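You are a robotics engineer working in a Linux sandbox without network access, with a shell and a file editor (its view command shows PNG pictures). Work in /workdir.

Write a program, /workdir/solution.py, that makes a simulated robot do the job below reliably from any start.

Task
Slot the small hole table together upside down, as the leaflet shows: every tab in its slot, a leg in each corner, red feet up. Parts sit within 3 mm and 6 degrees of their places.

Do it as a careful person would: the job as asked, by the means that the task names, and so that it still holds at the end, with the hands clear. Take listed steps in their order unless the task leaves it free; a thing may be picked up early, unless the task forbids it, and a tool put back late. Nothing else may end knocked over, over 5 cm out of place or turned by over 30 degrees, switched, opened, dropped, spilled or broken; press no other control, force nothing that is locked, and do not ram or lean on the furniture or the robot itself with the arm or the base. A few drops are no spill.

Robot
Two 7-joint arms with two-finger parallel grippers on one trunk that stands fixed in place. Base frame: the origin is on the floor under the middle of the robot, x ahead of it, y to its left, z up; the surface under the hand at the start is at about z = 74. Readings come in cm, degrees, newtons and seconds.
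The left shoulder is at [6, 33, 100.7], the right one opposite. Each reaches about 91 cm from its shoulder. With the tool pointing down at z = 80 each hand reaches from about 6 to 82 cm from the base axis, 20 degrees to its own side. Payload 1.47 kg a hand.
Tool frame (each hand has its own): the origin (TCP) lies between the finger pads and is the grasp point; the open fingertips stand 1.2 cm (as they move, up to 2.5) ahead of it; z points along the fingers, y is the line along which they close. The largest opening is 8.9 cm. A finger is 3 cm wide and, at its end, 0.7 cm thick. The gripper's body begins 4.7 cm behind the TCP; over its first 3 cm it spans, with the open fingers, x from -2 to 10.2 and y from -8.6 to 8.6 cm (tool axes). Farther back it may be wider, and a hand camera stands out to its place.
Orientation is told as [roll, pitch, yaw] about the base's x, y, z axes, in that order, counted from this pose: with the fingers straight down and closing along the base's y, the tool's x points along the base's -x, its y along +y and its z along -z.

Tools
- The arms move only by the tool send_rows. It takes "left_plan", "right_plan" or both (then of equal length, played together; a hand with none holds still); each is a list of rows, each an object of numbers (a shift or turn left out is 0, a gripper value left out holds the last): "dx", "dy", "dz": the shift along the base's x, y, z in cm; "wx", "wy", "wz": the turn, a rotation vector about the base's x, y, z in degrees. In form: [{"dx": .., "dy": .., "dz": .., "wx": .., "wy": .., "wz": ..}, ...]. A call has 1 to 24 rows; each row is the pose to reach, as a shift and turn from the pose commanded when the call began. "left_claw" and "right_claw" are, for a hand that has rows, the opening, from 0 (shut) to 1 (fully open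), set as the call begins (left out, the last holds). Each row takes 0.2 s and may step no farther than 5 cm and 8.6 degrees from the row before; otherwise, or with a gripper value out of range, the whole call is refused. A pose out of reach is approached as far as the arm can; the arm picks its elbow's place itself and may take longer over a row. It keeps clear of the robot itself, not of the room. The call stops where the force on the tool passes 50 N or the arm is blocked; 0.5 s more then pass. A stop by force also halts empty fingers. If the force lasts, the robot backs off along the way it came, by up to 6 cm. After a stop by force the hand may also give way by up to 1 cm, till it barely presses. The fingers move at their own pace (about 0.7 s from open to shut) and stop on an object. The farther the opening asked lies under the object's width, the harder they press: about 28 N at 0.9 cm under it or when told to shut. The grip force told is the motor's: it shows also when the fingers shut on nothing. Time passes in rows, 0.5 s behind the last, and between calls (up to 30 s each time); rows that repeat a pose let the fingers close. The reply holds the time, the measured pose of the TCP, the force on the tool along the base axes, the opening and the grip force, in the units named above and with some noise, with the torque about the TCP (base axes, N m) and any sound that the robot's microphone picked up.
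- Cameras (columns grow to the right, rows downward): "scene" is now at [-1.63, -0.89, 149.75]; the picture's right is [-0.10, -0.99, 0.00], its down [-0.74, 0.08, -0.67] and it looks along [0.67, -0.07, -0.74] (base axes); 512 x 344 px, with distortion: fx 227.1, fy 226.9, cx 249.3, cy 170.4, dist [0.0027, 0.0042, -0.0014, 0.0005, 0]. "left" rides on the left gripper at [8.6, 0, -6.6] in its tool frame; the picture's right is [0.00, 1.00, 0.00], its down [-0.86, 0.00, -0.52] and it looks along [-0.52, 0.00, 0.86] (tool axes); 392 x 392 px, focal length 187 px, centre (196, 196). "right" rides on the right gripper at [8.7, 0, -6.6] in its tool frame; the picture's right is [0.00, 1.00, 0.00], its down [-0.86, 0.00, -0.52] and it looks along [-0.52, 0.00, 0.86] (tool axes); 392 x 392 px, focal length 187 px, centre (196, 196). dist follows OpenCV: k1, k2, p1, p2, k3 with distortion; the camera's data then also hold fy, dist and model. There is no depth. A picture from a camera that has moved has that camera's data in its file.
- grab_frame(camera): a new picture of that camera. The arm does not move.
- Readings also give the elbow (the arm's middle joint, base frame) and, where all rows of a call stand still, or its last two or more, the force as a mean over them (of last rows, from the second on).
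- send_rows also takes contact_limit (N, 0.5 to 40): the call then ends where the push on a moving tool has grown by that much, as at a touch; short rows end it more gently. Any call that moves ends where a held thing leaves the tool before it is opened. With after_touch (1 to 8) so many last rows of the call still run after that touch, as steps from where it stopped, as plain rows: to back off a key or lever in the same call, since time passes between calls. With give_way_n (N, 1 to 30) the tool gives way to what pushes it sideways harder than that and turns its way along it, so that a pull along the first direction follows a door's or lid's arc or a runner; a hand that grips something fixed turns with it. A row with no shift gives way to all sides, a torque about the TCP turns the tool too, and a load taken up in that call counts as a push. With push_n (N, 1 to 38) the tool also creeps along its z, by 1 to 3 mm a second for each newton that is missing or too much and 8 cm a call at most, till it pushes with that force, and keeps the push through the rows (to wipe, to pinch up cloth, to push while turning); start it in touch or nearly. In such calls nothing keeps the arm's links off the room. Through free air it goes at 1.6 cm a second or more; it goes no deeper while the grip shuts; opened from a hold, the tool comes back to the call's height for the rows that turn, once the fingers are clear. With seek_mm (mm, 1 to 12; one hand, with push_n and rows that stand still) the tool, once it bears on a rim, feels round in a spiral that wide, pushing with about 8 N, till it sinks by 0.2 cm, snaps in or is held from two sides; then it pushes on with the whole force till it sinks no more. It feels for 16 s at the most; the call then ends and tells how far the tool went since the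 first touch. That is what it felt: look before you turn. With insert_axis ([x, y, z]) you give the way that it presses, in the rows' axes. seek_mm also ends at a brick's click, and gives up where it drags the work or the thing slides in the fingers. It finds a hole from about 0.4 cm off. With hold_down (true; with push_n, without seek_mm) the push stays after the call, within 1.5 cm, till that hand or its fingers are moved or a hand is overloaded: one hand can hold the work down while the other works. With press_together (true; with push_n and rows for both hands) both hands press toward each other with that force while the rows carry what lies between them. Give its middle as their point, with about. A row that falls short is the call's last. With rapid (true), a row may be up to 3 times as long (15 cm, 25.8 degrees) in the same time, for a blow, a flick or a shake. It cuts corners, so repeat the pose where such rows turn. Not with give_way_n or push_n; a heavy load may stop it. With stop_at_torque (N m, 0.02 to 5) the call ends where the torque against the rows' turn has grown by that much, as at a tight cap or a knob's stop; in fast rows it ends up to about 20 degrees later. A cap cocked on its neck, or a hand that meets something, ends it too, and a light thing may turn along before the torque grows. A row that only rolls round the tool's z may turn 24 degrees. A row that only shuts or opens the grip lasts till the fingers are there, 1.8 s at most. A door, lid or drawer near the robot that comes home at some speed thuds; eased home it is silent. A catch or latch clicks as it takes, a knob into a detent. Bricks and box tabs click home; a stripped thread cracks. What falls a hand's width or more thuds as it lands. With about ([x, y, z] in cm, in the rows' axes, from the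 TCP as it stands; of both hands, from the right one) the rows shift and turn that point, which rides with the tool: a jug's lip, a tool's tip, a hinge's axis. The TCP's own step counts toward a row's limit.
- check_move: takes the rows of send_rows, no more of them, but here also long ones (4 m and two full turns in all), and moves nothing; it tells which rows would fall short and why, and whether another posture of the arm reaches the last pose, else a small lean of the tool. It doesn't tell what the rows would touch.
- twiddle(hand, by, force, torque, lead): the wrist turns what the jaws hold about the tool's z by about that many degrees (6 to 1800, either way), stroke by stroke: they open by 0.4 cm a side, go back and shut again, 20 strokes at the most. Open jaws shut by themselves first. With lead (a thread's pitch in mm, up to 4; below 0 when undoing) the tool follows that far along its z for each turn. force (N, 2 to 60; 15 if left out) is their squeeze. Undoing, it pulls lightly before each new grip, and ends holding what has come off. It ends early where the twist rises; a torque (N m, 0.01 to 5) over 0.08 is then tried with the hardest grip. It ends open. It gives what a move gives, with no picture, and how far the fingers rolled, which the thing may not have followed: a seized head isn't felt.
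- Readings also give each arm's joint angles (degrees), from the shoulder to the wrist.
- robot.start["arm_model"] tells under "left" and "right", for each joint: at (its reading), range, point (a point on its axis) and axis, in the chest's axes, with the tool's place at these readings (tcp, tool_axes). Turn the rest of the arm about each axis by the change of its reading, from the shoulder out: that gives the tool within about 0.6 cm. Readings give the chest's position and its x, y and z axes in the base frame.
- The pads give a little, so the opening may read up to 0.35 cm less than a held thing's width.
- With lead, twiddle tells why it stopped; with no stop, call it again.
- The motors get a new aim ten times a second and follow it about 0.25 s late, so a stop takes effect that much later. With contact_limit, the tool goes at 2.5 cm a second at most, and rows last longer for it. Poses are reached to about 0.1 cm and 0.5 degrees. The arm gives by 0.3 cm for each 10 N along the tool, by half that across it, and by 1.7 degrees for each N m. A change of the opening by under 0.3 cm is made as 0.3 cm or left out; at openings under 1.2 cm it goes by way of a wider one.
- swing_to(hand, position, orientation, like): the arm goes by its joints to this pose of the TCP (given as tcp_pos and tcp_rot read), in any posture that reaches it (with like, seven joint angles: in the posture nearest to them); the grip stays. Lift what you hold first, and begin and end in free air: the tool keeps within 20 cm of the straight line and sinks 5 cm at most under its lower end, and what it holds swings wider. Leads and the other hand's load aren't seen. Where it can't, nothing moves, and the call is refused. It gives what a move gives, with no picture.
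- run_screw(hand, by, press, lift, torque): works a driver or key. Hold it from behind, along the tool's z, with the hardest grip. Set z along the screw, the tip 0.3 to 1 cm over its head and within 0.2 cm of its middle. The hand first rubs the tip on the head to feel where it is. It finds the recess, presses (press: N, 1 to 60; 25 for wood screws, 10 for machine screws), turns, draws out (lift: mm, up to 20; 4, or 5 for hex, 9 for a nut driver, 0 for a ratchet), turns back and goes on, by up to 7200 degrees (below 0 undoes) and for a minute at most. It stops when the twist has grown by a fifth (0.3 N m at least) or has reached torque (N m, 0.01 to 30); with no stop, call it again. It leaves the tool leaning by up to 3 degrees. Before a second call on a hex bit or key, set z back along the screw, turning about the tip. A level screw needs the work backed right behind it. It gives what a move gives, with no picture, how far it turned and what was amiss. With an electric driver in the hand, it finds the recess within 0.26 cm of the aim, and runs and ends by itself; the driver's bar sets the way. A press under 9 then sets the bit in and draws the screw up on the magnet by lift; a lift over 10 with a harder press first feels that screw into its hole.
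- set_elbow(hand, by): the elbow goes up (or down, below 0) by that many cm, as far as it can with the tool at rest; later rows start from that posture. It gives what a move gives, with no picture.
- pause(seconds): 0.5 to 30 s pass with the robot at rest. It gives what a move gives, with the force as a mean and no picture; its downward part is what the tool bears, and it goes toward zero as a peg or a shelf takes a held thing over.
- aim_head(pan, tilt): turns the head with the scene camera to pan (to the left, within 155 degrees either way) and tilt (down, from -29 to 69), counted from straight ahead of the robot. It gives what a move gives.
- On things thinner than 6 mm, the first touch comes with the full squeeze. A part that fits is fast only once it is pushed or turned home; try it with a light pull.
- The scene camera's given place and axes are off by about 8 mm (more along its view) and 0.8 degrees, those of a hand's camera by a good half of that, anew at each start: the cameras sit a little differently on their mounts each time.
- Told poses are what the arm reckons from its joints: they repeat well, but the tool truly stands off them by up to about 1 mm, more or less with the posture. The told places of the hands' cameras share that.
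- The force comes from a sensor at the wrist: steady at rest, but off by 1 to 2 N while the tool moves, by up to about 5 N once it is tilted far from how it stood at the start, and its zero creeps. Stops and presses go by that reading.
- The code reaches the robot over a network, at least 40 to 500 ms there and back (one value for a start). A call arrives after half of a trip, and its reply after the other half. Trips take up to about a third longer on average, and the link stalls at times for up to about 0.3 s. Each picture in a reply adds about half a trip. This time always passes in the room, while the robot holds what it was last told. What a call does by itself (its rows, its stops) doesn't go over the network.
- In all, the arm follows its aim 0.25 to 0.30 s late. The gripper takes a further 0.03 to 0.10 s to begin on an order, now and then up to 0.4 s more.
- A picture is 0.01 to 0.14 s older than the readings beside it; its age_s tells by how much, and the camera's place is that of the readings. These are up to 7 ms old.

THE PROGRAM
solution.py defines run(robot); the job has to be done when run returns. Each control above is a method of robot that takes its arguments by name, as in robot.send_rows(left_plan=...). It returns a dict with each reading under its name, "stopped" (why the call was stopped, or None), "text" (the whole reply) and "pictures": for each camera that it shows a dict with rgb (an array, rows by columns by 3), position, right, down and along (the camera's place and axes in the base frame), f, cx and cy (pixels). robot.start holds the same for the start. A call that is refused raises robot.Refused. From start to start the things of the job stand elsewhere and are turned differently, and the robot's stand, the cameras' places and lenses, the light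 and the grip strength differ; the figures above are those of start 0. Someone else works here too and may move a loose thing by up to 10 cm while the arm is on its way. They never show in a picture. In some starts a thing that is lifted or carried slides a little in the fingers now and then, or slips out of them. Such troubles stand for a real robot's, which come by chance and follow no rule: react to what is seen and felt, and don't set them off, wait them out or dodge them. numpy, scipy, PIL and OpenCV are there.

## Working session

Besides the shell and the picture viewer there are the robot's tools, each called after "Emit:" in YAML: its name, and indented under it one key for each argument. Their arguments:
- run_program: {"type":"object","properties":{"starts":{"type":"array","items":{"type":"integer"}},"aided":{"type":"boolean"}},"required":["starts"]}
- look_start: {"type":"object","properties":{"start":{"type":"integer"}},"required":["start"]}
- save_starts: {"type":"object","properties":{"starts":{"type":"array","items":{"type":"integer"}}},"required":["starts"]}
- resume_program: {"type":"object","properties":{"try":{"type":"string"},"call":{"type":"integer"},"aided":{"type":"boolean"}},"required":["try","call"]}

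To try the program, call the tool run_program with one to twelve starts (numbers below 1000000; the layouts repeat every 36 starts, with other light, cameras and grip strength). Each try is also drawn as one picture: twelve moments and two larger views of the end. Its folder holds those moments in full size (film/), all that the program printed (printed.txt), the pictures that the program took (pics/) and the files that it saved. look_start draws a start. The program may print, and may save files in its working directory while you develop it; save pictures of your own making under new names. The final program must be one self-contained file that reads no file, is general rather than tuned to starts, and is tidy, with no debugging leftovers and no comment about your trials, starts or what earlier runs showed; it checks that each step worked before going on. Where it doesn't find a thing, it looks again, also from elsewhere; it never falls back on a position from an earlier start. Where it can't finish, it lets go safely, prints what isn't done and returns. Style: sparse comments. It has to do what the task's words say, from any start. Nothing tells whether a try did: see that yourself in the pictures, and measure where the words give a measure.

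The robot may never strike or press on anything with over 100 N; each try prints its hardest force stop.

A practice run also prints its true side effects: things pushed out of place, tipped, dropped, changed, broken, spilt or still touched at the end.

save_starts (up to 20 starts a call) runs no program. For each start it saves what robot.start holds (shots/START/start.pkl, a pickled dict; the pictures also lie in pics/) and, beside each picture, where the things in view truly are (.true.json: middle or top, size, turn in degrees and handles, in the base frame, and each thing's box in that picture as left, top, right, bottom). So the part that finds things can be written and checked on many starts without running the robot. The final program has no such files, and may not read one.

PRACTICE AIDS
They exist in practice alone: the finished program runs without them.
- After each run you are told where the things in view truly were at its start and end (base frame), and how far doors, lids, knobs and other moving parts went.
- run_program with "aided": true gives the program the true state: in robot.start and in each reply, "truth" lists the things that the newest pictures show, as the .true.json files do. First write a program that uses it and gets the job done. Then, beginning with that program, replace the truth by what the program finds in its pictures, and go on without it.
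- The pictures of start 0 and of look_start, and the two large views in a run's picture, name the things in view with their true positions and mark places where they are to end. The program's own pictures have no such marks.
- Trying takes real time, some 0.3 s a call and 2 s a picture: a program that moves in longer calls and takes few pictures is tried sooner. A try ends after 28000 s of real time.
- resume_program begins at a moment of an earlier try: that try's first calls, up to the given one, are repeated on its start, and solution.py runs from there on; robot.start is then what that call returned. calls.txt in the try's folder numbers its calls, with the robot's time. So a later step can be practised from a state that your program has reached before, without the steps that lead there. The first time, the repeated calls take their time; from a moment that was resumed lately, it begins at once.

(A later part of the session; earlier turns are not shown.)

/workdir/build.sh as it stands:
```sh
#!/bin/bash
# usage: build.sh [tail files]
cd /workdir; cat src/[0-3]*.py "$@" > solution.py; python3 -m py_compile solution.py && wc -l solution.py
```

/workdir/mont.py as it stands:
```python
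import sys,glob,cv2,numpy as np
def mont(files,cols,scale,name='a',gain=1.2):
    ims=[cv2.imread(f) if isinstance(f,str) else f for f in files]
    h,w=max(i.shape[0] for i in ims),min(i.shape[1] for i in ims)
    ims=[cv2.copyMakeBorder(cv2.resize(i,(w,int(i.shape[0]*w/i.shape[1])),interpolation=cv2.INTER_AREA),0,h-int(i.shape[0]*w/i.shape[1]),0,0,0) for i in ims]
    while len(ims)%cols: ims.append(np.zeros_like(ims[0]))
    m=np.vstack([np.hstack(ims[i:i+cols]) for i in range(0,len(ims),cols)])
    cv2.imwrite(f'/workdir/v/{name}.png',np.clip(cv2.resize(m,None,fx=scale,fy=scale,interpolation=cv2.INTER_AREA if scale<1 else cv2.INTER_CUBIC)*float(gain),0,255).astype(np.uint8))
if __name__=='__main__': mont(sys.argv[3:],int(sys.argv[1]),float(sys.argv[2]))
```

Emit:
run_program:
  starts: [3036,3037,3038,3039,3040,3041,3042,3043,3044,3045,3046,3071]

```text
start 3036: the program ran to its end; ended at 881 s after 517 calls; force stops 0; side effects: none; picture: runs/057_start3036/film.png
truly, at the start (base frame, cm): slotted hole plate middle [65.1, 2.5, 74.3], turned -92.0 degrees; long rib middle [62.0, 32.6, 76.9], turned 0.0 degrees; long apron middle [62.0, 29.2, 76.9], turned 0.0 degrees; long rib middle [62.0, 25.8, 76.9], turned 0.0 degrees; long apron middle [62.0, 22.4, 76.9], turned 0.0 degrees; cross rib middle [62.0, -13.4, 76.9], turned 0.0 degrees; short apron middle [62.0, -16.8, 76.9], turned 0.0 degrees; cross rib middle [62.0, -20.2, 76.9], turned 0.0 degrees; short apron middle [62.0, -23.6, 76.9], turned 0.0 degrees; square tube leg middle [45.2, -13.6, 79.5], turned 123.0 degrees; square tube leg middle [59.0, -30.0, 79.5], turned 106.0 degrees; square tube leg middle [49.7, 4.8, 79.5], turned 76.0 degrees; square tube leg middle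 [44.9, -2.3, 79.5], turned -29.0 degrees
truly, at the end (base frame, cm): slotted hole plate middle [65.1, 2.5, 74.3], turned -92.0 degrees; long rib middle [60.1, 2.7, 76.6], turned -92.0 degrees; long apron middle [74.6, 2.2, 76.6], turned -92.0 degrees; long rib middle [70.1, 2.3, 76.6], turned -92.0 degrees; long apron middle [55.6, 2.9, 76.6], turned 88.0 degrees; cross rib middle [65.4, 10.0, 76.6], turned -2.0 degrees; short apron middle [65.5, 14.5, 76.6], turned -2.0 degrees; cross rib middle [64.8, -4.9, 76.6], turned -2.0 degrees; short apron middle [64.6, -9.5, 76.6], turned -2.0 degrees; square tube leg middle [58.2, 12.6, 80.1], turned 178.0 degrees; square tube leg middle [71.9, -7.5, 80.1], turned 178.0 degrees; square tube leg middle [57.5, -6.8, 80.1], turned 87.0 degrees; square tube leg middle [72.6, 12.0, 80.1], turned 88.0 degrees; blue hose middle [48.5, 54.6, 74.5]; knurled nut middle [52.6, -53.0, 74.8], turned -90.0 degrees; knurled nut middle [52.6, -60.0, 74.8], turned -90.0 degrees
The table is assembled.

start 3037: the program ran to its end; ended at 1399 s after 815 calls; force stops 0; side effects: none; picture: runs/057_start3037/film.png
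truly, at the start (base frame, cm): slotted hole plate middle [63.6, 5.4, 74.3], turned 96.0 degrees; long rib middle [62.0, 32.6, 76.9], turned 0.0 degrees; long apron middle [62.0, 29.2, 76.9], turned 0.0 degrees; long rib middle [62.0, 25.8, 76.9], turned 0.0 degrees; long apron middle [62.0, 22.4, 76.9], turned 0.0 degrees; cross rib middle [62.0, -13.4, 76.9], turned 0.0 degrees; short apron middle [62.0, -16.8, 76.9], turned 0.0 degrees; cross rib middle [62.0, -20.2, 76.9], turned 0.0 degrees; short apron middle [62.0, -23.6, 76.9], turned 0.0 degrees; square tube leg middle [76.8, -30.0, 79.5], turned -6.0 degrees; square tube leg middle [46.4, -28.1, 79.5], turned 6.0 degrees; square tube leg middle [45.0, 13.8, 79.5], turned -105.0 degrees; square tube leg middle [46.0, -7.0, 79.5], turned 121.0 degrees
truly, at the end (base frame, cm): slotted hole plate middle [63.5, 5.5, 74.3], turned 97.0 degrees; long rib middle [58.6, 4.9, 76.6], turned -83.0 degrees; long apron middle [54.1, 4.4, 76.6], turned -83.0 degrees; long rib middle [68.5, 6.0, 76.6], turned -84.0 degrees; long apron middle [73.0, 6.6, 76.6], turned -83.0 degrees; cross rib middle [64.4, -2.0, 76.6], turned 6.0 degrees; short apron middle [62.2, 17.4, 76.6], turned 7.0 degrees; cross rib middle [62.7, 12.9, 76.6], turned 7.0 degrees; short apron middle [64.9, -6.5, 76.6], turned 6.0 degrees; square tube leg middle [71.9, -3.5, 80.1], turned 6.0 degrees; square tube leg middle [55.3, 14.3, 80.1], turned 97.0 degrees; square tube leg middle [69.7, 16.0, 80.1], turned -84.0 degrees; square tube leg middle [57.5, -5.1, 80.1], turned 97.0 degrees; blue hose middle [48.5, 54.6, 74.5]; knurled nut middle [52.6, -53.0, 74.8], turned -90.0 degrees; knurled nut middle [52.6, -60.0, 74.8], turned -90.0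 degrees
Setback: the leg did not go into its seat
Setback: the leg did not go into its seat
Setback: the leg did not go into its seat
The table is assembled.

start 3038: the program ran to its end; ended at 768 s after 527 calls; force stops 0; side effects: none; picture: runs/057_start3038/film.png
truly, at the start (base frame, cm): slotted hole plate middle [62.2, 2.9, 74.3], turned -84.0 degrees; long rib middle [62.0, 32.6, 76.9], turned 0.0 degrees; long apron middle [62.0, 29.2, 76.9], turned 0.0 degrees; long rib middle [62.0, 25.8, 76.9], turned 0.0 degrees; long apron middle [62.0, 22.4, 76.9], turned 0.0 degrees; cross rib middle [62.0, -13.4, 76.9], turned 0.0 degrees; short apron middle [62.0, -16.8, 76.9], turned 0.0 degrees; cross rib middle [62.0, -20.2, 76.9], turned 0.0 degrees; short apron middle [62.0, -23.6, 76.9], turned 0.0 degrees; square tube leg middle [45.7, -27.8, 79.5], turned -80.0 degrees; square tube leg middle [61.6, -29.4, 79.5], turned 65.0 degrees; square tube leg middle [45.6, 29.7, 79.5], turned -7.0 degrees; square tube leg middle [44.5, 19.7, 79.5], turned -74.0 degrees; knurled nut middle [52.6, -53.0, 74.8], turned -90.0 degrees; pipe flange middle [60.4, -52.0, 74.9], turned -90.0 degrees
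truly, at the end (base frame, cm): slotted hole plate middle [62.2, 2.9, 74.3], turned -84.0 degrees; long rib middle [57.2, 2.5, 76.6], turned -84.0 degrees; long apron middle [52.7, 2.0, 76.6], turned -84.0 degrees; long rib middle [67.1, 3.5, 76.6], turned -84.0 degrees; long apron middle [71.7, 3.9, 76.6], turned -84.0 degrees; cross rib middle [62.9, -4.5, 76.6], turned 6.0 degrees; short apron middle [63.4, -9.0, 76.6], turned 6.0 degrees; cross rib middle [61.4, 10.4, 76.6], turned 6.0 degrees; short apron middle [61.0, 14.9, 76.6], turned 6.0 degrees; square tube leg middle [56.0, -7.5, 80.1], turned 6.0 degrees; square tube leg middle [70.4, -6.1, 80.1], turned 96.0 degrees; square tube leg middle [53.9, 11.9, 80.1], turned 6.0 degrees; square tube leg middle [68.4, 13.4, 80.1], turned -84.0 degrees; blue hose middle [48.5, 54.6, 74.5]; knurled nut middle [52.6, -53.0, 74.8], turned -90.0 degrees; knurled nut middle [52.6, -60.0, 74.8], turned -90.0 degrees
The table is assembled.

start 3039: the program ran to its end; ended at 1417 s after 890 calls; force stops 0; side effects: none; picture: runs/057_start3039/film.png
truly, at the start (base frame, cm): slotted hole plate middle [58.8, 16.7, 74.3], turned -94.0 degrees; long rib middle [57.0, 42.6, 76.9], turned 0.0 degrees; long apron middle [57.0, 39.2, 76.9], turned 0.0 degrees; long rib middle [57.0, 35.8, 76.9], turned 0.0 degrees; long apron middle [57.0, 32.4, 76.9], turned 0.0 degrees; cross rib middle [57.0, -3.4, 76.9], turned 0.0 degrees; short apron middle [57.0, -6.8, 76.9], turned 0.0 degrees; cross rib middle [57.0, -10.2, 76.9], turned 0.0 degrees; short apron middle [57.0, -13.6, 76.9], turned 0.0 degrees; square tube leg middle [41.6, 6.6, 79.5], turned -33.0 degrees; square tube leg middle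 [39.6, -5.0, 79.5], turned -32.0 degrees; square tube leg middle [39.4, 29.8, 79.5], turned 174.0 degrees; square tube leg middle [43.2, 15.4, 79.5], turned -37.0 degrees; blue plug middle [54.7, 59.3, 74.8], turned -90.0 degrees
truly, at the end (base frame, cm): slotted hole plate middle [58.7, 16.7, 74.3], turned -94.0 degrees; long rib middle [53.8, 17.0, 76.6], turned -94.0 degrees; long apron middle [49.2, 17.3, 76.6], turned 86.0 degrees; long rib middle [63.7, 16.4, 76.6], turned -94.0 degrees; long apron middle [68.2, 16.0, 76.6], turned -94.0 degrees; cross rib middle [58.2, 9.2, 76.6], turned -4.0 degrees; short apron middle [57.9, 4.6, 76.6], turned -4.0 degrees; cross rib middle [59.3, 24.2, 76.6], turned -4.0 degrees; short apron middle [59.5, 28.7, 76.6], turned 176.0 degrees; square tube leg middle [52.1, 26.9, 80.1], turned -4.0 degrees; square tube leg middle [50.8, 7.4, 80.1], turned -4.0 degrees; square tube leg middle [66.7, 25.9, 80.1], turned 176.0 degrees; square tube leg middle [65.4, 6.5, 80.1], turned 176.0 degrees; knurled nut middle [47.6, -50.0, 74.8], turned -90.0 degrees; knurled nut middle [47.6, -43.0, 74.8], turned -90.0 degrees; branch saddle middle [54.6, -50.0, 75.5], turned -90.0 degrees
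Setback: a short apron slipped out of the fingers
Setback: the hand could not get to where it was going
Setback: the short apron did not go into its seat
The table is assembled.

start 3040: the program ran to its end; ended at 868 s after 516 calls; force stops 0; side effects: none; picture: runs/057_start3040/film.png
truly, at the start (base frame, cm): slotted hole plate middle [68.8, 13.3, 74.3], turned -81.0 degrees; long rib middle [67.0, 42.6, 76.9], turned 0.0 degrees; long apron middle [67.0, 39.2, 76.9], turned 0.0 degrees; long rib middle [67.0, 35.8, 76.9], turned 0.0 degrees; long apron middle [67.0, 32.4, 76.9], turned 0.0 degrees; cross rib middle [67.0, -3.4, 76.9], turned 0.0 degrees; short apron middle [67.0, -6.8, 76.9], turned 0.0 degrees; cross rib middle [67.0, -10.2, 76.9], turned 0.0 degrees; short apron middle [67.0, -13.6, 76.9], turned 0.0 degrees; square tube leg middle [51.2, -16.8, 79.5], turned -66.0 degrees; square tube leg middle [60.5, -20.4, 79.5], turned -101.0 degrees; square tube leg middle [48.3, 17.4, 79.5], turned 98.0 degrees; square tube leg middle [48.5, -6.0, 79.5], turned 85.0 degrees; blue plug middle [64.7, 59.3, 74.8], turned -90.0 degrees; blue hose middle [53.5, 64.5, 74.5]; knurled nut middle [57.6, -43.0, 74.8], turned -90.0 degrees
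truly, at the end (base frame, cm): slotted hole plate middle [68.8, 13.3, 74.3], turned -81.0 degrees; long rib middle [63.8, 12.5, 76.6], turned -80.0 degrees; long apron middle [59.4, 11.7, 76.6], turned -81.0 degrees; long rib middle [73.7, 14.1, 76.6], turned -80.0 degrees; long apron middle [78.2, 14.9, 76.6], turned -81.0 degrees; cross rib middle [70.0, 5.9, 76.6], turned 9.0 degrees; short apron middle [66.8, 25.1, 76.6], turned 10.0 degrees; cross rib middle [67.5, 20.7, 76.6], turned 10.0 degrees; short apron middle [70.7, 1.4, 76.6], turned 9.0 degrees; square tube leg middle [59.9, 21.7, 80.1], turned -81.0 degrees; square tube leg middle [63.1, 2.5, 80.1], turned -81.0 degrees; square tube leg middle [77.6, 4.8, 80.1], turned -171.0 degrees; square tube leg middle [74.2, 24.1, 80.1], turned -171.0 degrees; knurled nut middle [57.6, -50.0, 74.8], turned -90.0 degrees; knurled nut middle [57.6, -43.0, 74.8], turned -90.0 degrees; blue hose middle [53.5, 64.5, 74.5]
The table is assembled.

start 3041: the program ran to its end; ended at 869 s after 588 calls; force stops 0; side effects: none; picture: runs/057_start3041/film.png
truly, at the start (base frame, cm): slotted hole plate middle [67.8, 10.7, 74.3], turned -1.0 degrees; long rib middle [67.0, 37.6, 76.9], turned 0.0 degrees; long apron middle [67.0, 34.2, 76.9], turned 0.0 degrees; long rib middle [67.0, 30.8, 76.9], turned 0.0 degrees; long apron middle [67.0, 27.4, 76.9], turned 0.0 degrees; cross rib middle [67.0, -8.4, 76.9], turned 0.0 degrees; short apron middle [67.0, -11.8, 76.9], turned 0.0 degrees; cross rib middle [67.0, -15.2, 76.9], turned 0.0 degrees; short apron middle [67.0, -18.6, 76.9], turned 0.0 degrees; square tube leg middle [90.3, -21.5, 79.5], turned -76.0 degrees; square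 tube leg middle [64.0, -24.7, 79.5], turned -50.0 degrees; square tube leg middle [50.6, -16.6, 79.5], turned -81.0 degrees; square tube leg middle [50.3, -8.4, 79.5], turned -142.0 degrees; blue hose middle [53.5, 59.5, 74.5]; blue plug middle [64.7, 64.7, 74.8], turned -90.0 degrees; blue plug middle [64.7, 54.3, 74.8], turned -90.0 degrees
truly, at the end (base frame, cm): slotted hole plate middle [61.4, 10.7, 74.3], turned -3.0 degrees; long rib middle [61.2, 5.8, 76.6], turned -3.0 degrees; long apron middle [61.9, 20.2, 76.6], turned -3.0 degrees; long rib middle [61.6, 15.7, 76.6], turned -3.0 degrees; long apron middle [61.0, 1.2, 76.6], turned -3.0 degrees; cross rib middle [68.9, 10.4, 76.6], turned -93.0 degrees; short apron middle [73.4, 10.2, 76.6], turned -93.0 degrees; cross rib middle [53.9, 11.1, 76.6], turned 88.0 degrees; short apron middle [49.4, 11.3, 76.6], turned 87.0 degrees; square tube leg middle [51.4, 3.9, 80.1], turned -92.0 degrees; square tube leg middle [52.0, 18.4, 80.1], turned -2.0 degrees; square tube leg middle [70.8, 3.0, 80.1], turned -3.0 degrees; square tube leg middle [71.5, 17.5, 80.1], turned -2.0 degrees; knurled nut middle [57.6, -48.0, 74.8], turned -90.0 degrees; blue hose middle [53.5, 59.5, 74.5]; knurled nut middle [57.6, -55.0, 74.8], turned -90.0 degrees
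The table is assembled.

start 3042: the program ran to its end; ended at 852 s after 585 calls; force stops 0; side effects: none; picture: runs/057_start3042/film.png
truly, at the start (base frame, cm): slotted hole plate middle [57.3, 3.6, 74.3], turned 107.0 degrees; long rib middle [57.0, 32.6, 76.9], turned 0.0 degrees; long apron middle [57.0, 29.2, 76.9], turned 0.0 degrees; long rib middle [57.0, 25.8, 76.9], turned 0.0 degrees; long apron middle [57.0, 22.4, 76.9], turned 0.0 degrees; cross rib middle [57.0, -13.4, 76.9], turned 0.0 degrees; short apron middle [57.0, -16.8, 76.9], turned 0.0 degrees; cross rib middle [57.0, -20.2, 76.9], turned 0.0 degrees; short apron middle [57.0, -23.6, 76.9], turned 0.0 degrees; square tube leg middle [52.2, -30.9, 79.5], turned 61.0 degrees; square tube leg middle [73.4, -34.2, 79.5], turned -43.0 degrees; square tube leg middle [38.5, 6.5, 79.5], turned -89.0 degrees; square tube leg middle [39.4, -15.8, 79.5], turned 175.0 degrees
truly, at the end (base frame, cm): slotted hole plate middle [57.3, 3.6, 74.3], turned 107.0 degrees; long rib middle [52.5, 2.2, 76.6], turned -73.0 degrees; long apron middle [66.4, 6.3, 76.6], turned -73.0 degrees; long rib middle [62.0, 5.0, 76.6], turned -73.0 degrees; long apron middle [48.1, 0.9, 76.6], turned 107.0 degrees; cross rib middle [59.4, -3.6, 76.6], turned 17.0 degrees; short apron middle [60.7, -7.9, 76.6], turned 17.0 degrees; cross rib middle [55.1, 10.8, 76.6], turned 17.0 degrees; short apron middle [53.8, 15.1, 76.6], turned 17.0 degrees; square tube leg middle [67.0, -3.7, 80.1], turned 107.0 degrees; square tube leg middle [47.5, 10.9, 80.1], turned 17.0 degrees; square tube leg middle [53.1, -7.8, 80.1], turned -73.0 degrees; square tube leg middle [61.4, 15.1, 80.1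], turned -163.0 degrees; blue hose middle [43.5, 54.5, 74.5]; knurled nut middle [47.6, -53.0, 74.8], turned -90.0 degrees; knurled nut middle [47.6, -60.0, 74.8], turned -90.0 degrees
Setback: a short apron slipped out of the fingers
The table is assembled.

start 3043: the program ran to its end; ended at 959 s after 623 calls; force stops 0; side effects: none; picture: runs/057_start3043/film.png
truly, at the start (base frame, cm): slotted hole plate middle [73.4, 12.1, 74.3], turned -92.0 degrees; long rib middle [72.0, 42.6, 76.9], turned 0.0 degrees; long apron middle [72.0, 39.2, 76.9], turned 0.0 degrees; long rib middle [72.0, 35.8, 76.9], turned 0.0 degrees; long apron middle [72.0, 32.4, 76.9], turned 0.0 degrees; cross rib middle [72.0, -3.4, 76.9], turned 0.0 degrees; short apron middle [72.0, -6.8, 76.9], turned 0.0 degrees; cross rib middle [72.0, -10.2, 76.9], turned 0.0 degrees; short apron middle [72.0, -13.6, 76.9], turned 0.0 degrees; square tube leg middle [55.8, -11.1, 79.5], turned -116.0 degrees; square tube leg middle [72.0, -21.0, 79.5], turned -92.0 degrees; square tube leg middle [53.7, 19.3, 79.5], turned 73.0 degrees; square tube leg middle [55.1, 30.1, 79.5], turned -146.0 degrees; blue hose middle [58.5, 64.6, 74.5]
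truly, at the end (base frame, cm): slotted hole plate middle [61.7, 12.5, 74.3], turned -90.0 degrees; long rib middle [56.7, 12.5, 76.6], turned -90.0 degrees; long apron middle [52.2, 12.6, 76.6], turned -90.0 degrees; long rib middle [66.7, 12.5, 76.6], turned -90.0 degrees; long apron middle [71.3, 12.5, 76.6], turned -90.0 degrees; cross rib middle [61.8, 20.0, 76.6], turned 0.0 degrees; short apron middle [61.8, 24.5, 76.6], turned 0.0 degrees; cross rib middle [61.7, 5.0, 76.6], turned 0.0 degrees; short apron middle [61.7, 0.5, 76.6], turned 0.0 degrees; square tube leg middle [54.5, 22.3, 80.1], turned -90.0 degrees; square tube leg middle [54.4, 2.8, 80.1], turned -90.0 degrees; square tube leg middle [69.0, 22.2, 80.1], turned 90.0 degrees; square tube leg middle [68.9, 2.7, 80.1], turned -91.0 degrees; knurled nut middle [62.6, -50.0, 74.8], turned -90.0 degrees; knurled nut middle [62.6, -43.0, 74.8], turned -90.0 degrees
The table is assembled.

start 3044: the program ran to its end; ended at 741 s after 511 calls; force stops 0; side effects: none; picture: runs/057_start3044/film.png
truly, at the start (base frame, cm): slotted hole plate middle [64.5, 10.4, 74.3], turned -84.0 degrees; long rib middle [62.0, 37.6, 76.9], turned 0.0 degrees; long apron middle [62.0, 34.2, 76.9], turned 0.0 degrees; long rib middle [62.0, 30.8, 76.9], turned 0.0 degrees; long apron middle [62.0, 27.4, 76.9], turned 0.0 degrees; cross rib middle [62.0, -8.4, 76.9], turned 0.0 degrees; short apron middle [62.0, -11.8, 76.9], turned 0.0 degrees; cross rib middle [62.0, -15.2, 76.9], turned 0.0 degrees; short apron middle [62.0, -18.6, 76.9], turned 0.0 degrees; square tube leg middle [53.8, -25.9, 79.5], turned 129.0 degrees; square tube leg middle [71.4, -25.9, 79.5], turned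 109.0 degrees; square tube leg middle [46.9, 13.2, 79.5], turned 104.0 degrees; square tube leg middle [41.4, 6.0, 79.5], turned 92.0 degrees; knurled nut middle [52.6, -48.0, 74.8], turned -90.0 degrees; pipe flange middle [60.4, -47.0, 74.9], turned -90.0 degrees
truly, at the end (base frame, cm): slotted hole plate middle [64.5, 10.4, 74.3], turned -84.0 degrees; long rib middle [59.5, 9.9, 76.6], turned -84.0 degrees; long apron middle [55.0, 9.4, 76.6], turned -84.0 degrees; long rib middle [69.4, 11.0, 76.6], turned -84.0 degrees; long apron middle [74.0, 11.5, 76.6], turned -84.0 degrees; cross rib middle [63.7, 17.9, 76.6], turned 6.0 degrees; short apron middle [63.1, 22.4, 76.6], turned 6.0 degrees; cross rib middle [65.3, 3.0, 76.6], turned 6.0 degrees; short apron middle [65.8, -1.5, 76.6], turned 6.0 degrees; square tube leg middle [58.3, -0.1, 80.1], turned -174.0 degrees; square tube leg middle [72.8, 1.6, 80.1], turned -174.0 degrees; square tube leg middle [56.2, 19.4, 80.1], turned 96.0 degrees; square tube leg middle [70.7, 21.0, 80.1], turned 96.0 degrees; knurled nut middle [52.6, -48.0, 74.8], turned -90.0 degrees; knurled nut middle [52.6, -55.0, 74.8], turned -90.0 degrees; blue hose middle [48.5, 59.6, 74.5]
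The table is assembled.

start 3045: the program ran to its end; ended at 819 s after 523 calls; force stops 0; side effects: none; picture: runs/057_start3045/film.png
truly, at the start (base frame, cm): slotted hole plate middle [64.1, 12.9, 74.3], turned -99.0 degrees; long rib middle [62.0, 42.6, 76.9], turned 0.0 degrees; long apron middle [62.0, 39.2, 76.9], turned 0.0 degrees; long rib middle [62.0, 35.8, 76.9], turned 0.0 degrees; long apron middle [62.0, 32.4, 76.9], turned 0.0 degrees; cross rib middle [62.0, -3.4, 76.9], turned 0.0 degrees; short apron middle [62.0, -6.8, 76.9], turned 0.0 degrees; cross rib middle [62.0, -10.2, 76.9], turned 0.0 degrees; short apron middle [62.0, -13.6, 76.9], turned 0.0 degrees; square tube leg middle [50.0, -21.3, 79.5], turned 57.0 degrees; square tube leg middle [76.9, -18.6, 79.5], turned -64.0 degrees; square tube leg middle [42.1, 23.1, 79.5], turned -150.0 degrees; square tube leg middle [47.3, 10.8, 79.5], turned -147.0 degrees; knurled nut middle [52.6, -43.0, 74.8], turned -90.0 degrees; pipe flange middle [60.4, -42.0, 74.9], turned -90.0 degrees; blue plug middle [59.7, 59.3, 74.8], turned -90.0 degrees
truly, at the end (base frame, cm): slotted hole plate middle [64.0, 12.9, 74.3], turned -99.0 degrees; long rib middle [59.1, 13.7, 76.6], turned -99.0 degrees; long apron middle [54.6, 14.5, 76.6], turned -99.0 degrees; long rib middle [69.0, 12.1, 76.6], turned -99.0 degrees; long apron middle [73.5, 11.5, 76.6], turned -99.0 degrees; cross rib middle [62.8, 5.5, 76.6], turned -9.0 degrees; short apron middle [62.1, 1.0, 76.6], turned -9.0 degrees; cross rib middle [65.2, 20.3, 76.6], turned -9.0 degrees; short apron middle [65.9, 24.8, 76.6], turned -9.0 degrees; square tube leg middle [58.4, 23.8, 80.1], turned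 -9.0 degrees; square tube leg middle [72.7, 21.4, 80.1], turned -99.0 degrees; square tube leg middle [55.3, 4.4, 80.1], turned -99.0 degrees; square tube leg middle [69.6, 2.1, 80.1], turned -99.0 degrees; knurled nut middle [52.6, -50.0, 74.8], turned -90.0 degrees; knurled nut middle [52.6, -43.0, 74.8], turned -90.0 degrees; blue hose middle [48.5, 64.6, 74.5]
Setback: the hand could not get to where it was going
The table is assembled.

start 3046: the program ran to its end; ended at 1091 s after 586 calls; force stops 0; side effects: none; picture: runs/057_start3046/film.png
truly, at the start (base frame, cm): slotted hole plate middle [71.9, -1.7, 74.3], turned -77.0 degrees; long rib middle [72.0, 27.6, 76.9], turned 0.0 degrees; long apron middle [72.0, 24.2, 76.9], turned 0.0 degrees; long rib middle [72.0, 20.8, 76.9], turned 0.0 degrees; long apron middle [72.0, 17.4, 76.9], turned 0.0 degrees; cross rib middle [72.0, -18.4, 76.9], turned 0.0 degrees; short apron middle [72.0, -21.8, 76.9], turned 0.0 degrees; cross rib middle [72.0, -25.2, 76.9], turned 0.0 degrees; short apron middle [72.0, -28.6, 76.9], turned 0.0 degrees; square tube leg middle [54.1, -31.5, 79.5], turned 158.0 degrees; square tube leg middle [57.6, -24.5, 79.5], turned 170.0 degrees; square tube leg middle [54.9, 8.3, 79.5], turned 107.0 degrees; square tube leg middle [54.6, -2.5, 79.5], turned 164.0 degrees; blue hose middle [58.5, 49.6, 74.5]; yellow plug middle [69.4, 61.3, 75.0], turned -90.0 degrees; blue plug middle [69.7, 54.7, 74.8], turned -90.0 degrees
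truly, at the end (base frame, cm): slotted hole plate middle [62.3, -1.5, 74.3], turned -77.0 degrees; long rib middle [57.4, -2.7, 76.6], turned -77.0 degrees; long apron middle [71.5, 0.6, 76.6], turned -77.0 degrees; long rib middle [67.1, -0.4, 76.6], turned -77.0 degrees; long apron middle [53.0, -3.7, 76.6], turned -77.0 degrees; cross rib middle [60.6, 5.8, 76.6], turned 13.0 degrees; short apron middle [59.5, 10.2, 76.6], turned 13.0 degrees; cross rib middle [63.9, -8.9, 76.6], turned 13.0 degrees; short apron middle [65.0, -13.3, 76.6], turned 13.0 degrees; square tube leg middle [71.5, -9.4, 80.1], turned -167.0 degrees; square tube leg middle [53.0, 6.2, 80.1], turned 103.0 degrees; square tube leg middle [67.1, 9.6, 80.1], turned 103.0 degrees; square tube leg middle [57.4, -12.7, 80.1], turned -167.0 degrees; blue hose middle [58.5, 49.6, 74.5]
The table is assembled.

start 3071: the program ran to its end; ended at 798 s after 516 calls; force stops 0; side effects: none; picture: runs/057_start3071/film.png
truly, at the start (base frame, cm): slotted hole plate middle [47.6, 9.5, 74.3], turned -177.0 degrees; long rib middle [57.0, 32.6, 76.9], turned 0.0 degrees; long apron middle [57.0, 29.2, 76.9], turned 0.0 degrees; long rib middle [57.0, 25.8, 76.9], turned 0.0 degrees; long apron middle [57.0, 22.4, 76.9], turned 0.0 degrees; cross rib middle [57.0, -13.4, 76.9], turned 0.0 degrees; short apron middle [57.0, -16.8, 76.9], turned 0.0 degrees; cross rib middle [57.0, -20.2, 76.9], turned 0.0 degrees; short apron middle [57.0, -23.6, 76.9], turned 0.0 degrees; square tube leg middle [60.6, -6.4, 79.5], turned -85.0 degrees; square tube leg middle [52.3, -29.5, 79.5], turned -122.0 degrees; square tube leg middle [41.0, 34.5, 79.5], turned -144.0 degrees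; square tube leg middle [39.2, -21.4, 79.5], turned -17.0 degrees; blue plug middle [54.7, 49.3, 74.8], turned -90.0 degrees; blue hose middle [43.5, 54.5, 74.5]; leaflet middle [82.0, 5.5, 87.3], turned -88.0 degrees
truly, at the end (base frame, cm): slotted hole plate middle [47.6, 9.5, 74.3], turned -177.0 degrees; long rib middle [47.9, 4.5, 76.6], turned 3.0 degrees; long apron middle [47.1, 19.0, 76.6], turned 3.0 degrees; long rib middle [47.3, 14.5, 76.6], turned 3.0 degrees; long apron middle [48.2, 0.0, 76.6], turned 3.0 degrees; cross rib middle [40.1, 9.0, 76.6], turned -87.0 degrees; short apron middle [59.6, 10.2, 76.6], turned -86.0 degrees; cross rib middle [55.1, 9.9, 76.6], turned -86.0 degrees; short apron middle [35.6, 8.7, 76.6], turned 94.0 degrees; square tube leg middle [56.9, 17.3, 80.1], turned -86.0 degrees; square tube leg middle [37.4, 16.1, 80.1], turned -87.0 degrees; square tube leg middle [57.8, 2.8, 80.1], turned -176.0 degrees; square tube leg middle [38.2, 1.7, 80.1], turned 3.0 degrees; blue hose middle [43.5, 54.5, 74.5]; knurled nut middle [47.6, -53.0, 74.8], turned -90.0 degrees; knurled nut middle [47.6, -60.0, 74.8], turned -90.0 degrees
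The table is assembled.
```

```bash
cd /workdir && cat > measure.py <<'E'
import numpy as np,sys
# per line: start; plate x y yaw; then 12 parts x y yaw (LR LA LR LA CR SA CR SA leg*4); heights were all 76.6 / 80.1
K=['lr','la','lr','la','cr','sa','cr','sa']+['leg']*4
S={'lr':[(0,5,0),(0,-5,0)],'cr':[(7.5,0,90),(-7.5,0,90)],'la':[(0,9.52,0),(0,-9.52,0)],'sa':[(12.02,0,90),(-12.02,0,90)],'leg':[(x,y,0) for x in(9.76,-9.76) for y in(7.26,-7.26)]}
for l in sys.stdin:
    v=np.array(l.split(),float); n=int(v[0]); v=v[1:].reshape(13,3)
    yaw=v[0,2]+np.mean((v[:,2]-v[0,2]+45)%90-45); c,s=np.cos(np.radians(yaw)),np.sin(np.radians(yaw))
    d=[];a=[];used=set()
    for k,p in zip(K,v[1:]):
        q=(p[:2]-v[0,:2])@[[c,-s],[s,c]]; i=min(range(len(S[k])),key=lambda i:np.hypot(*(q-S[k][i][:2]))); used.add((k,i))
        per=90 if k=='leg' else 180
        d.append(np.hypot(*(q-S[k][i][:2]))); a.append(abs((p[2]-v[0,2]-S[k][i][2]+per/2)%per-per/2))
    print(n,'seats',len(used),'worst %.1f mm %.0f deg'%(10*max(d),max(a)))
E
python3 measure.py <<'E'
3036 65.1 2.5 -92 60.1 2.7 -92 74.6 2.2 -92 70.1 2.3 -92 55.6 2.9 88 65.4 10.0 -2 65.5 14.5 -2 64.8 -4.9 -2 64.6 -9.5 -2 58.2 12.6 178 71.9 -7.5 178 57.5 -6.8 87 72.6 12.0 88
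3037 63.5 5.5 97 58.6 4.9 -83 54.1 4.4 -83 68.5 6.0 -84 73.0 6.6 -83 64.4 -2.0 6 62.2 17.4 7 62.7 12.9 7 64.9 -6.5 6 71.9 -3.5 6 55.3 14.3 97 69.7 16.0 -84 57.5 -5.1 97
3038 62.2 2.9 -84 57.2 2.5 -84 52.7 2.0 -84 67.1 3.5 -84 71.7 3.9 -84 62.9 -4.5 6 63.4 -9.0 6 61.4 10.4 6 61.0 14.9 6 56.0 -7.5 6 70.4 -6.1 96 53.9 11.9 6 68.4 13.4 -84
3039 58.7 16.7 -94 53.8 17.0 -94 49.2 17.3 86 63.7 16.4 -94 68.2 16.0 -94 58.2 9.2 -4 57.9 4.6 -4 59.3 24.2 -4 59.5 28.7 176 52.1 26.9 -4 50.8 7.4 -4 66.7 25.9 176 65.4 6.5 176
3040 68.8 13.3 -81 63.8 12.5 -80 59.4 11.7 -81 73.7 14.1 -80 78.2 14.9 -81 70.0 5.9 9 66.8 25.1 10 67.5 20.7 10 70.7 1.4 9 59.9 21.7 -81 63.1 2.5 -81 77.6 4.8 -171 74.2 24.1 -171
3041 61.4 10.7 -3 61.2 5.8 -3 61.9 20.2 -3 61.6 15.7 -3 61.0 1.2 -3 68.9 10.4 -93 73.4 10.2 -93 53.9 11.1 88 49.4 11.3 87 51.4 3.9 -92 52.0 18.4 -2 70.8 3.0 -3 71.5 17.5 -2
3042 57.3 3.6 107 52.5 2.2 -73 66.4 6.3 -73 62.0 5.0 -73 48.1 0.9 107 59.4 -3.6 17 60.7 -7.9 17 55.1 10.8 17 53.8 15.1 17 67.0 -3.7 107 47.5 10.9 17 53.1 -7.8 -73 61.4 15.1 -163
3043 61.7 12.5 -90 56.7 12.5 -90 52.2 12.6 -90 66.7 12.5 -90 71.3 12.5 -90 61.8 20.0 0 61.8 24.5 0 61.7 5.0 0 61.7 0.5 0 54.5 22.3 -90 54.4 2.8 -90 69.0 22.2 90 68.9 2.7 -91
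3044 64.5 10.4 -84 59.5 9.9 -84 55.0 9.4 -84 69.4 11.0 -84 74.0 11.5 -84 63.7 17.9 6 63.1 22.4 6 65.3 3.0 6 65.8 -1.5 6 58.3 -0.1 -174 72.8 1.6 -174 56.2 19.4 96 70.7 21.0 96
3045 64.0 12.9 -99 59.1 13.7 -99 54.6 14.5 -99 69.0 12.1 -99 73.5 11.5 -99 62.8 5.5 -9 62.1 1.0 -9 65.2 20.3 -9 65.9 24.8 -9 58.4 23.8 -9 72.7 21.4 -99 55.3 4.4 -99 69.6 2.1 -99
3046 62.3 -1.5 -77 57.4 -2.7 -77 71.5 0.6 -77 67.1 -0.4 -77 53.0 -3.7 -77 60.6 5.8 13 59.5 10.2 13 63.9 -8.9 13 65.0 -13.3 13 71.5 -9.4 -167 53.0 6.2 103 67.1 9.6 103 57.4 -12.7 -167
3071 47.6 9.5 -177 47.9 4.5 3 47.1 19.0 3 47.3 14.5 3 48.2 0.0 3 40.1 9.0 -87 59.6 10.2 -86 55.1 9.9 -86 35.6 8.7 94 56.9 17.3 -86 37.4 16.1 -87 57.8 2.8 -176 38.2 1.7 3
E
ls runs/057_start3037/pics | grep png | tr '\n' ' ' | sed 's/.png//g' | cut -c900-2600
```

```text
3036 seats 12 worst 1.9 mm 1 deg
3037 seats 12 worst 1.6 mm 1 deg
3038 seats 12 worst 1.3 mm 0 deg
3039 seats 12 worst 1.4 mm 0 deg
3040 seats 12 worst 1.9 mm 1 deg
3041 seats 12 worst 1.0 mm 1 deg
3042 seats 12 worst 1.3 mm 0 deg
3043 seats 12 worst 0.9 mm 1 deg
3044 seats 12 worst 1.6 mm 0 deg
3045 seats 12 worst 1.3 mm 0 deg
3046 seats 12 worst 1.8 mm 0 deg
3071 seats 12 worst 0.9 mm 1 deg
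3_right 555_right 567_left 577_left 579_left 581_left 584_left 586_left 591_left 594_left 601_left 606_left 619_left 623_left 626_left 633_left 638_left 651_left 656_right 659_right 662_right 669_right 672_right 678_right 689_right 694_right 705_right 710_right 713_right 726_right 728_right 730_right 732_right 734_right 742_right 745_right 748_right 756_right 761_right 764_right 775_right 780_right 783_right 794_right 800_right 803_right 815_right 817_right 819_right 821_right 823_right 831_right 834_right 842_right 845_right 850_right 860_right 863_left 865_left 867_left 869_left 871_left 
```

View /workdir/runs/057_start3037/film.png

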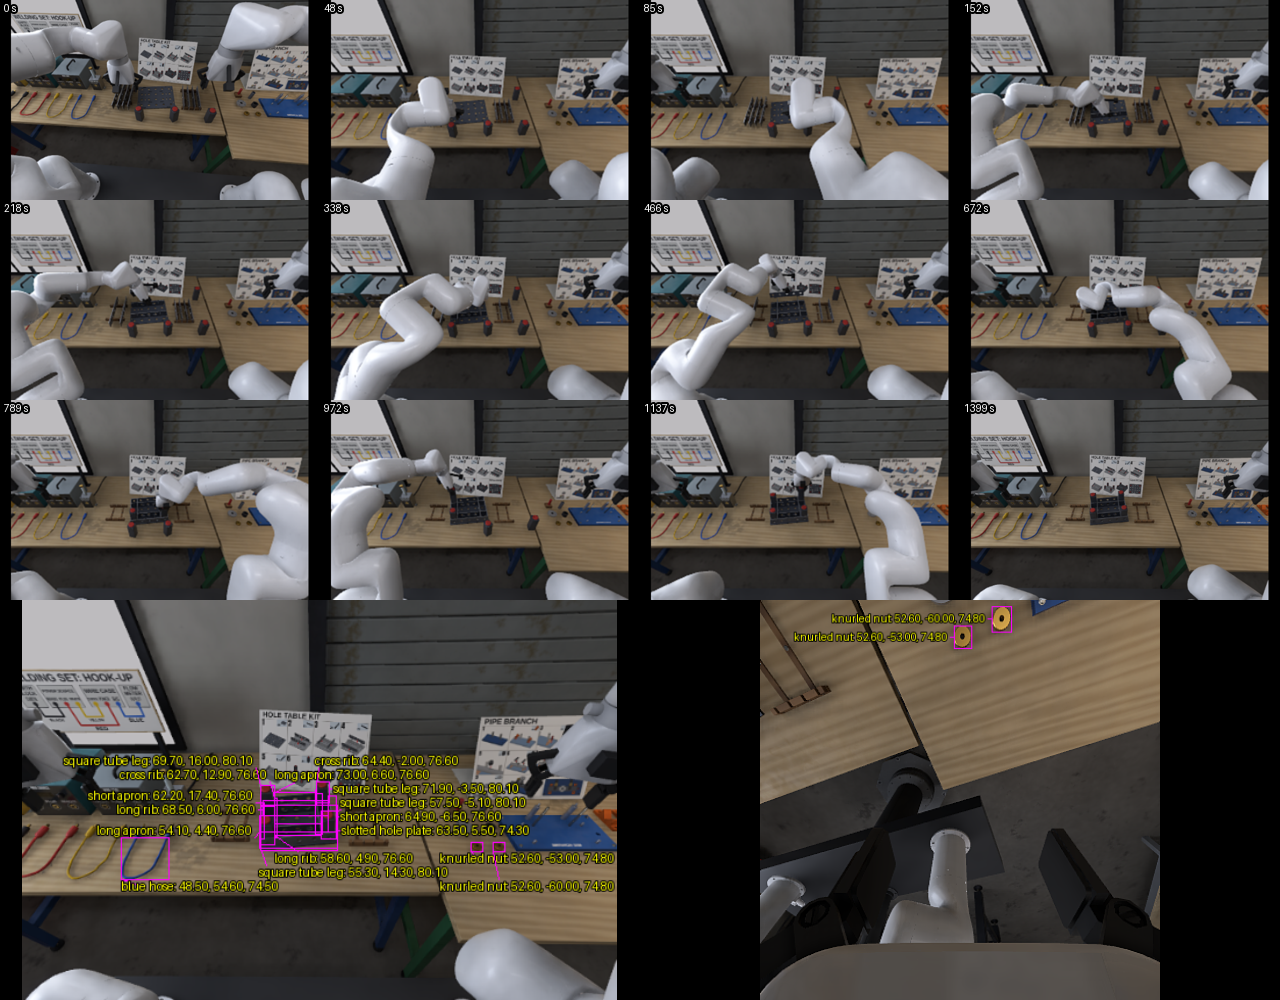

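```bash
cd /workdir && R=runs/057_start3037; ls $R/pics | grep png | tr '\n' ' ' | sed 's/.png//g' | cut -c600-1000; echo; python3 - <<'E'
import re
L=[l.split() for l in open('/workdir/runs/057_start3037/calls.txt')]
import os
P=sorted(p for p in os.listdir('/workdir/runs/057_start3037/pics') if p.endswith('png') and not p.startswith('000'))
k=0;out=[];t0=0
for l in L:
    n=int(l[0]);t=float(l[1])
    if l[3]=='grab_frame': s='[%s]'%P[k][:-4];k+=1
    else: s='%d:%.1f'%(n,t-t0)
    t0=t
    if n>470: out.append(s)
print(' '.join(out))
E
```

```text
6_right 373_right 379_right 396_right 399_right 402_right 406_right 413_right 418_right 436_right 441_right 444_right 452_right 457_right 469_right 474_right 477_right 484_right 487_right 492_right 495_right 507_right 512_right 515_right 526_right 532_right 535_right 547_right 549_right 551_right 553_right 555_right 567_left 577_left 579_left 581_left 584_left 586_left 591_left 594_left 601_left 60

471:1.3 472:2.5 473:1.2 474:1.4 [526_right] 476:4.4 477:1.4 478:1.3 479:1.4 [532_right] 481:1.5 482:1.4 [535_right] 484:1.5 485:1.2 486:1.5 487:2.9 488:1.3 489:1.3 490:1.2 491:2.6 492:1.2 493:2.3 494:2.0 [547_right] 496:2.0 [549_right] 498:2.2 [551_right] 500:3.4 [553_right] 502:3.4 [555_right] 504:4.9 505:5.7 506:2.3 507:1.4 508:2.4 509:1.3 510:3.1 511:4.0 512:3.0 513:1.4 [567_left] 515:1.7 516:1.4 517:1.6 518:2.3 519:1.3 520:1.7 521:1.4 522:2.0 523:3.4 [577_left] 525:1.8 [579_left] 527:1.8 [581_left] 529:2.1 [584_left] 531:2.1 [586_left] 533:4.4 534:4.2 535:1.3 536:1.4 [591_left] 538:3.6 539:1.4 [594_left] 541:2.2 542:1.9 543:2.1 544:2.8 545:4.8 546:1.3 [601_left] 548:4.1 549:1.3 550:1.2 551:1.3 [606_left] 553:1.6 554:1.2 555:1.5 556:2.8 557:1.2 558:1.4 559:2.0 560:1.8 561:1.2 562:1.7 563:1.4 [619_left] 565:2.8 566:1.3 567:1.3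 [623_left] 569:3.7 570:1.3 [626_left] 572:1.6 573:1.8 574:1.7 575:2.0 576:2.4 577:1.4 [633_left] 579:4.1 580:1.3 581:1.2 582:1.3 [638_left] 584:1.5 585:1.3 586:1.5 587:2.8 588:1.3 589:1.2 590:2.1 591:1.9 592:1.2 593:1.7 594:1.3 [651_left] 596:4.2 597:2.9 598:1.2 599:1.3 [656_right] 601:1.5 602:1.3 [659_right] 604:3.7 605:1.4 [662_right] 607:1.9 608:1.9 609:1.6 610:3.7 611:2.4 612:1.3 [669_right] 614:1.5 615:1.3 [672_right] 617:4.5 618:1.3 619:1.3 620:1.4 [678_right] 622:1.5 623:1.2 624:1.5 625:2.8 626:1.3 627:1.3 628:1.3 629:2.5 630:1.3 631:1.4 [689_right] 633:4.5 634:1.2 635:1.2 636:1.4 [694_right] 638:1.5 639:1.3 640:1.5 641:2.9 642:1.3 643:1.3 644:1.2 645:2.5 646:1.3 647:1.3 [705_right] 649:4.6 650:1.3 651:1.2 652:1.3 [710_right] 654:1.5 655:1.3 [713_right] 657:1.5 658:1.3 659:1.4 660:2.9 661:1.2 662:1.3 663:1.3 664:2.5 665:1.2 666:2.1 667:2.0 [726_right] 669:2.2 [728_right] 671:2.0 [730_right] 673:2.5 [732_right] 675:2.7 [734_right] 677:4.7 678:5.7 679:2.6 680:1.3 681:1.7 682:1.2 683:1.4 [742_right] 685:1.4 686:1.4 [745_right] 688:3.6 689:1.4 [748_right] 691:1.7 692:1.8 693:1.8 694:3.8 695:2.4 696:1.3 [756_right] 698:4.2 699:1.3 700:1.3 701:1.4 [761_right] 703:1.5 704:1.4 [764_right] 706:1.5 707:1.3 708:1.5 709:2.8 710:1.3 711:1.3 712:1.2 713:2.5 714:1.2 715:1.3 [775_right] 717:4.7 718:1.3 719:1.3 720:1.3 [780_right] 722:1.5 723:1.4 [783_right] 725:1.5 726:1.2 727:1.5 728:2.8 729:1.2 730:1.3 731:1.2 732:2.5 733:1.3 734:1.3 [794_right] 736:4.4 737:1.3 738:1.2 739:1.5 [800_right] 741:1.5 742:1.4 [803_right] 744:1.5 745:1.2 746:1.5 747:2.9 748:1.3 749:1.3 750:1.2 751:2.5 752:1.3 753:2.1 754:2.8 [815_right] 756:2.8 [817_right] 758:2.0 [819_right] 760:2.4 [821_right] 762:3.3 [823_right] 764:4.8 765:5.7 766:2.0 767:1.2 768:1.9 769:1.2 770:1.4 [831_right] 772:3.7 773:1.3 [834_right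] 775:2.2 776:1.9 777:1.7 778:3.6 779:2.4 780:1.3 [842_right] 782:1.5 783:1.3 [845_right] 785:4.4 786:1.2 787:1.3 788:1.3 [850_right] 790:1.5 791:1.3 792:1.4 793:2.8 794:1.3 795:1.7 796:1.6 797:1.8 798:1.4 [860_right] 800:3.7 801:4.7 [863_left] 803:2.7 [865_left] 805:1.9 [867_left] 807:2.2 [869_left] 809:2.2 [871_left] 811:2.1 812:2.3 813:1.2 814:2.1 815:3.3
```

```bash
cd /workdir && R=runs/057_start3037/pics; python3 mont.py 4 1 $R/{492,495,512,535,672,678,705,713,764,803,845,850}_right.png
```

```text
(no output)
```

View /workdir/v/a.png

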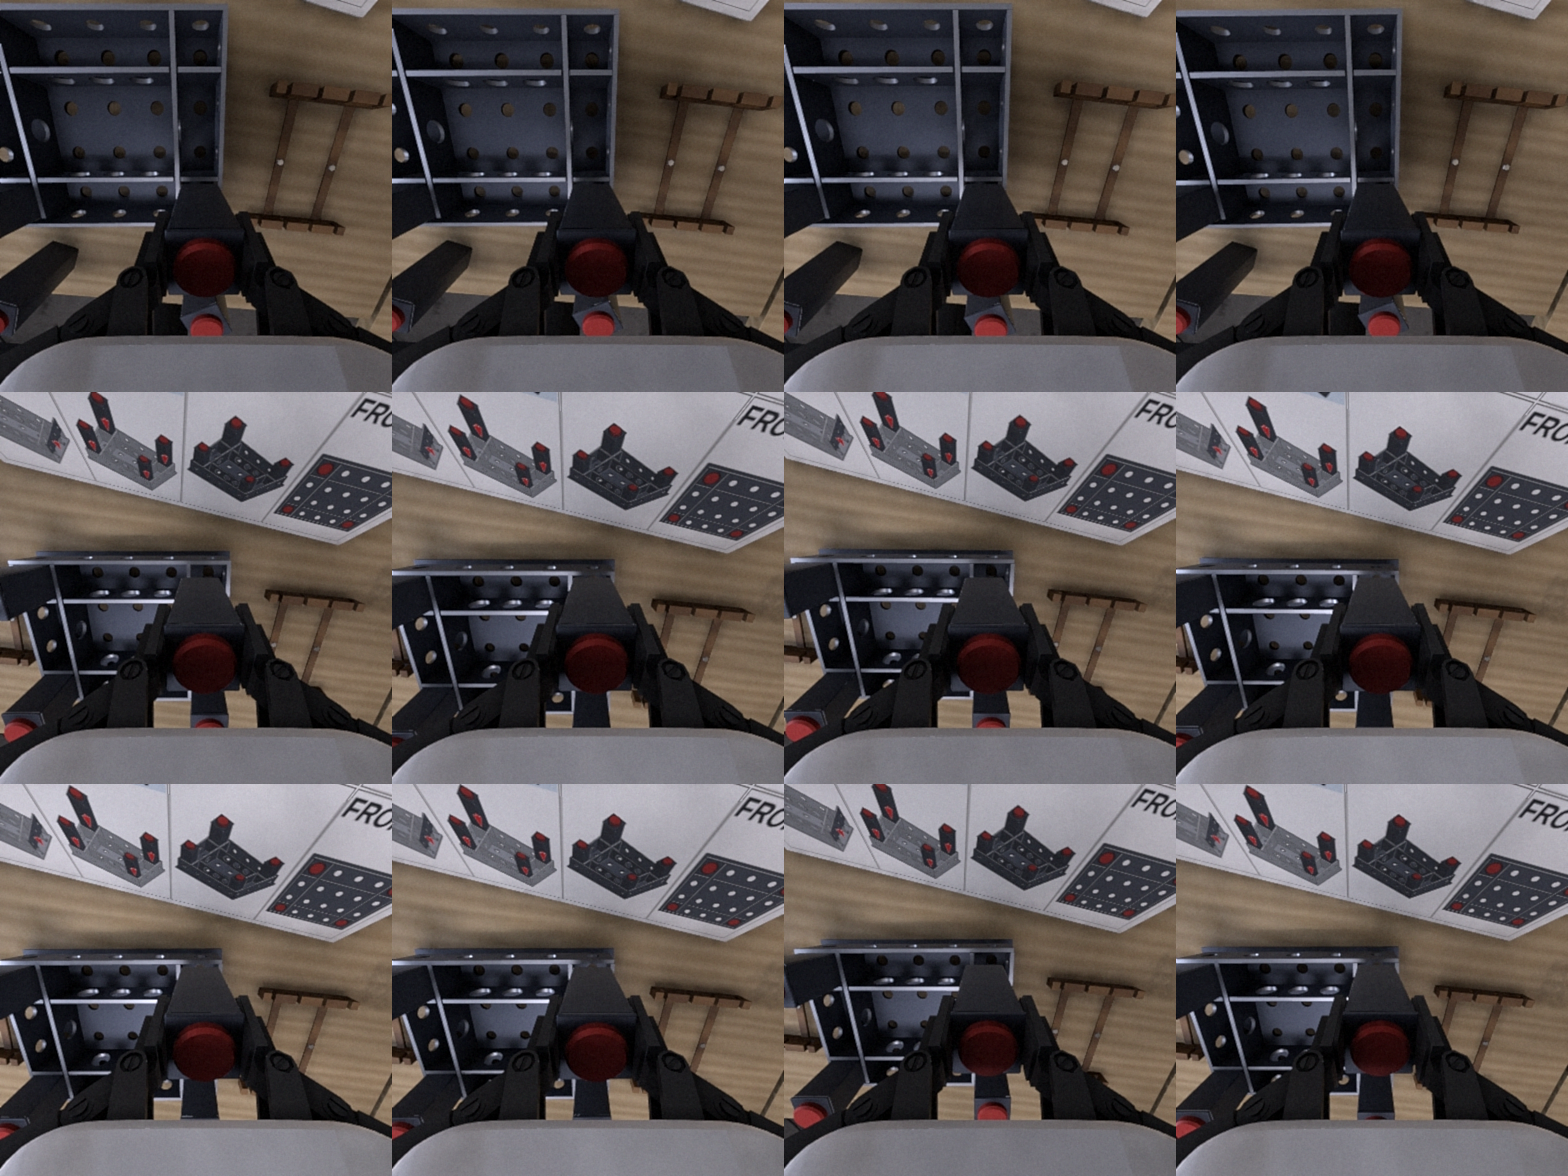

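```bash
cd /workdir && ./build.sh devtail.py
```

```text
2274 solution.py
```

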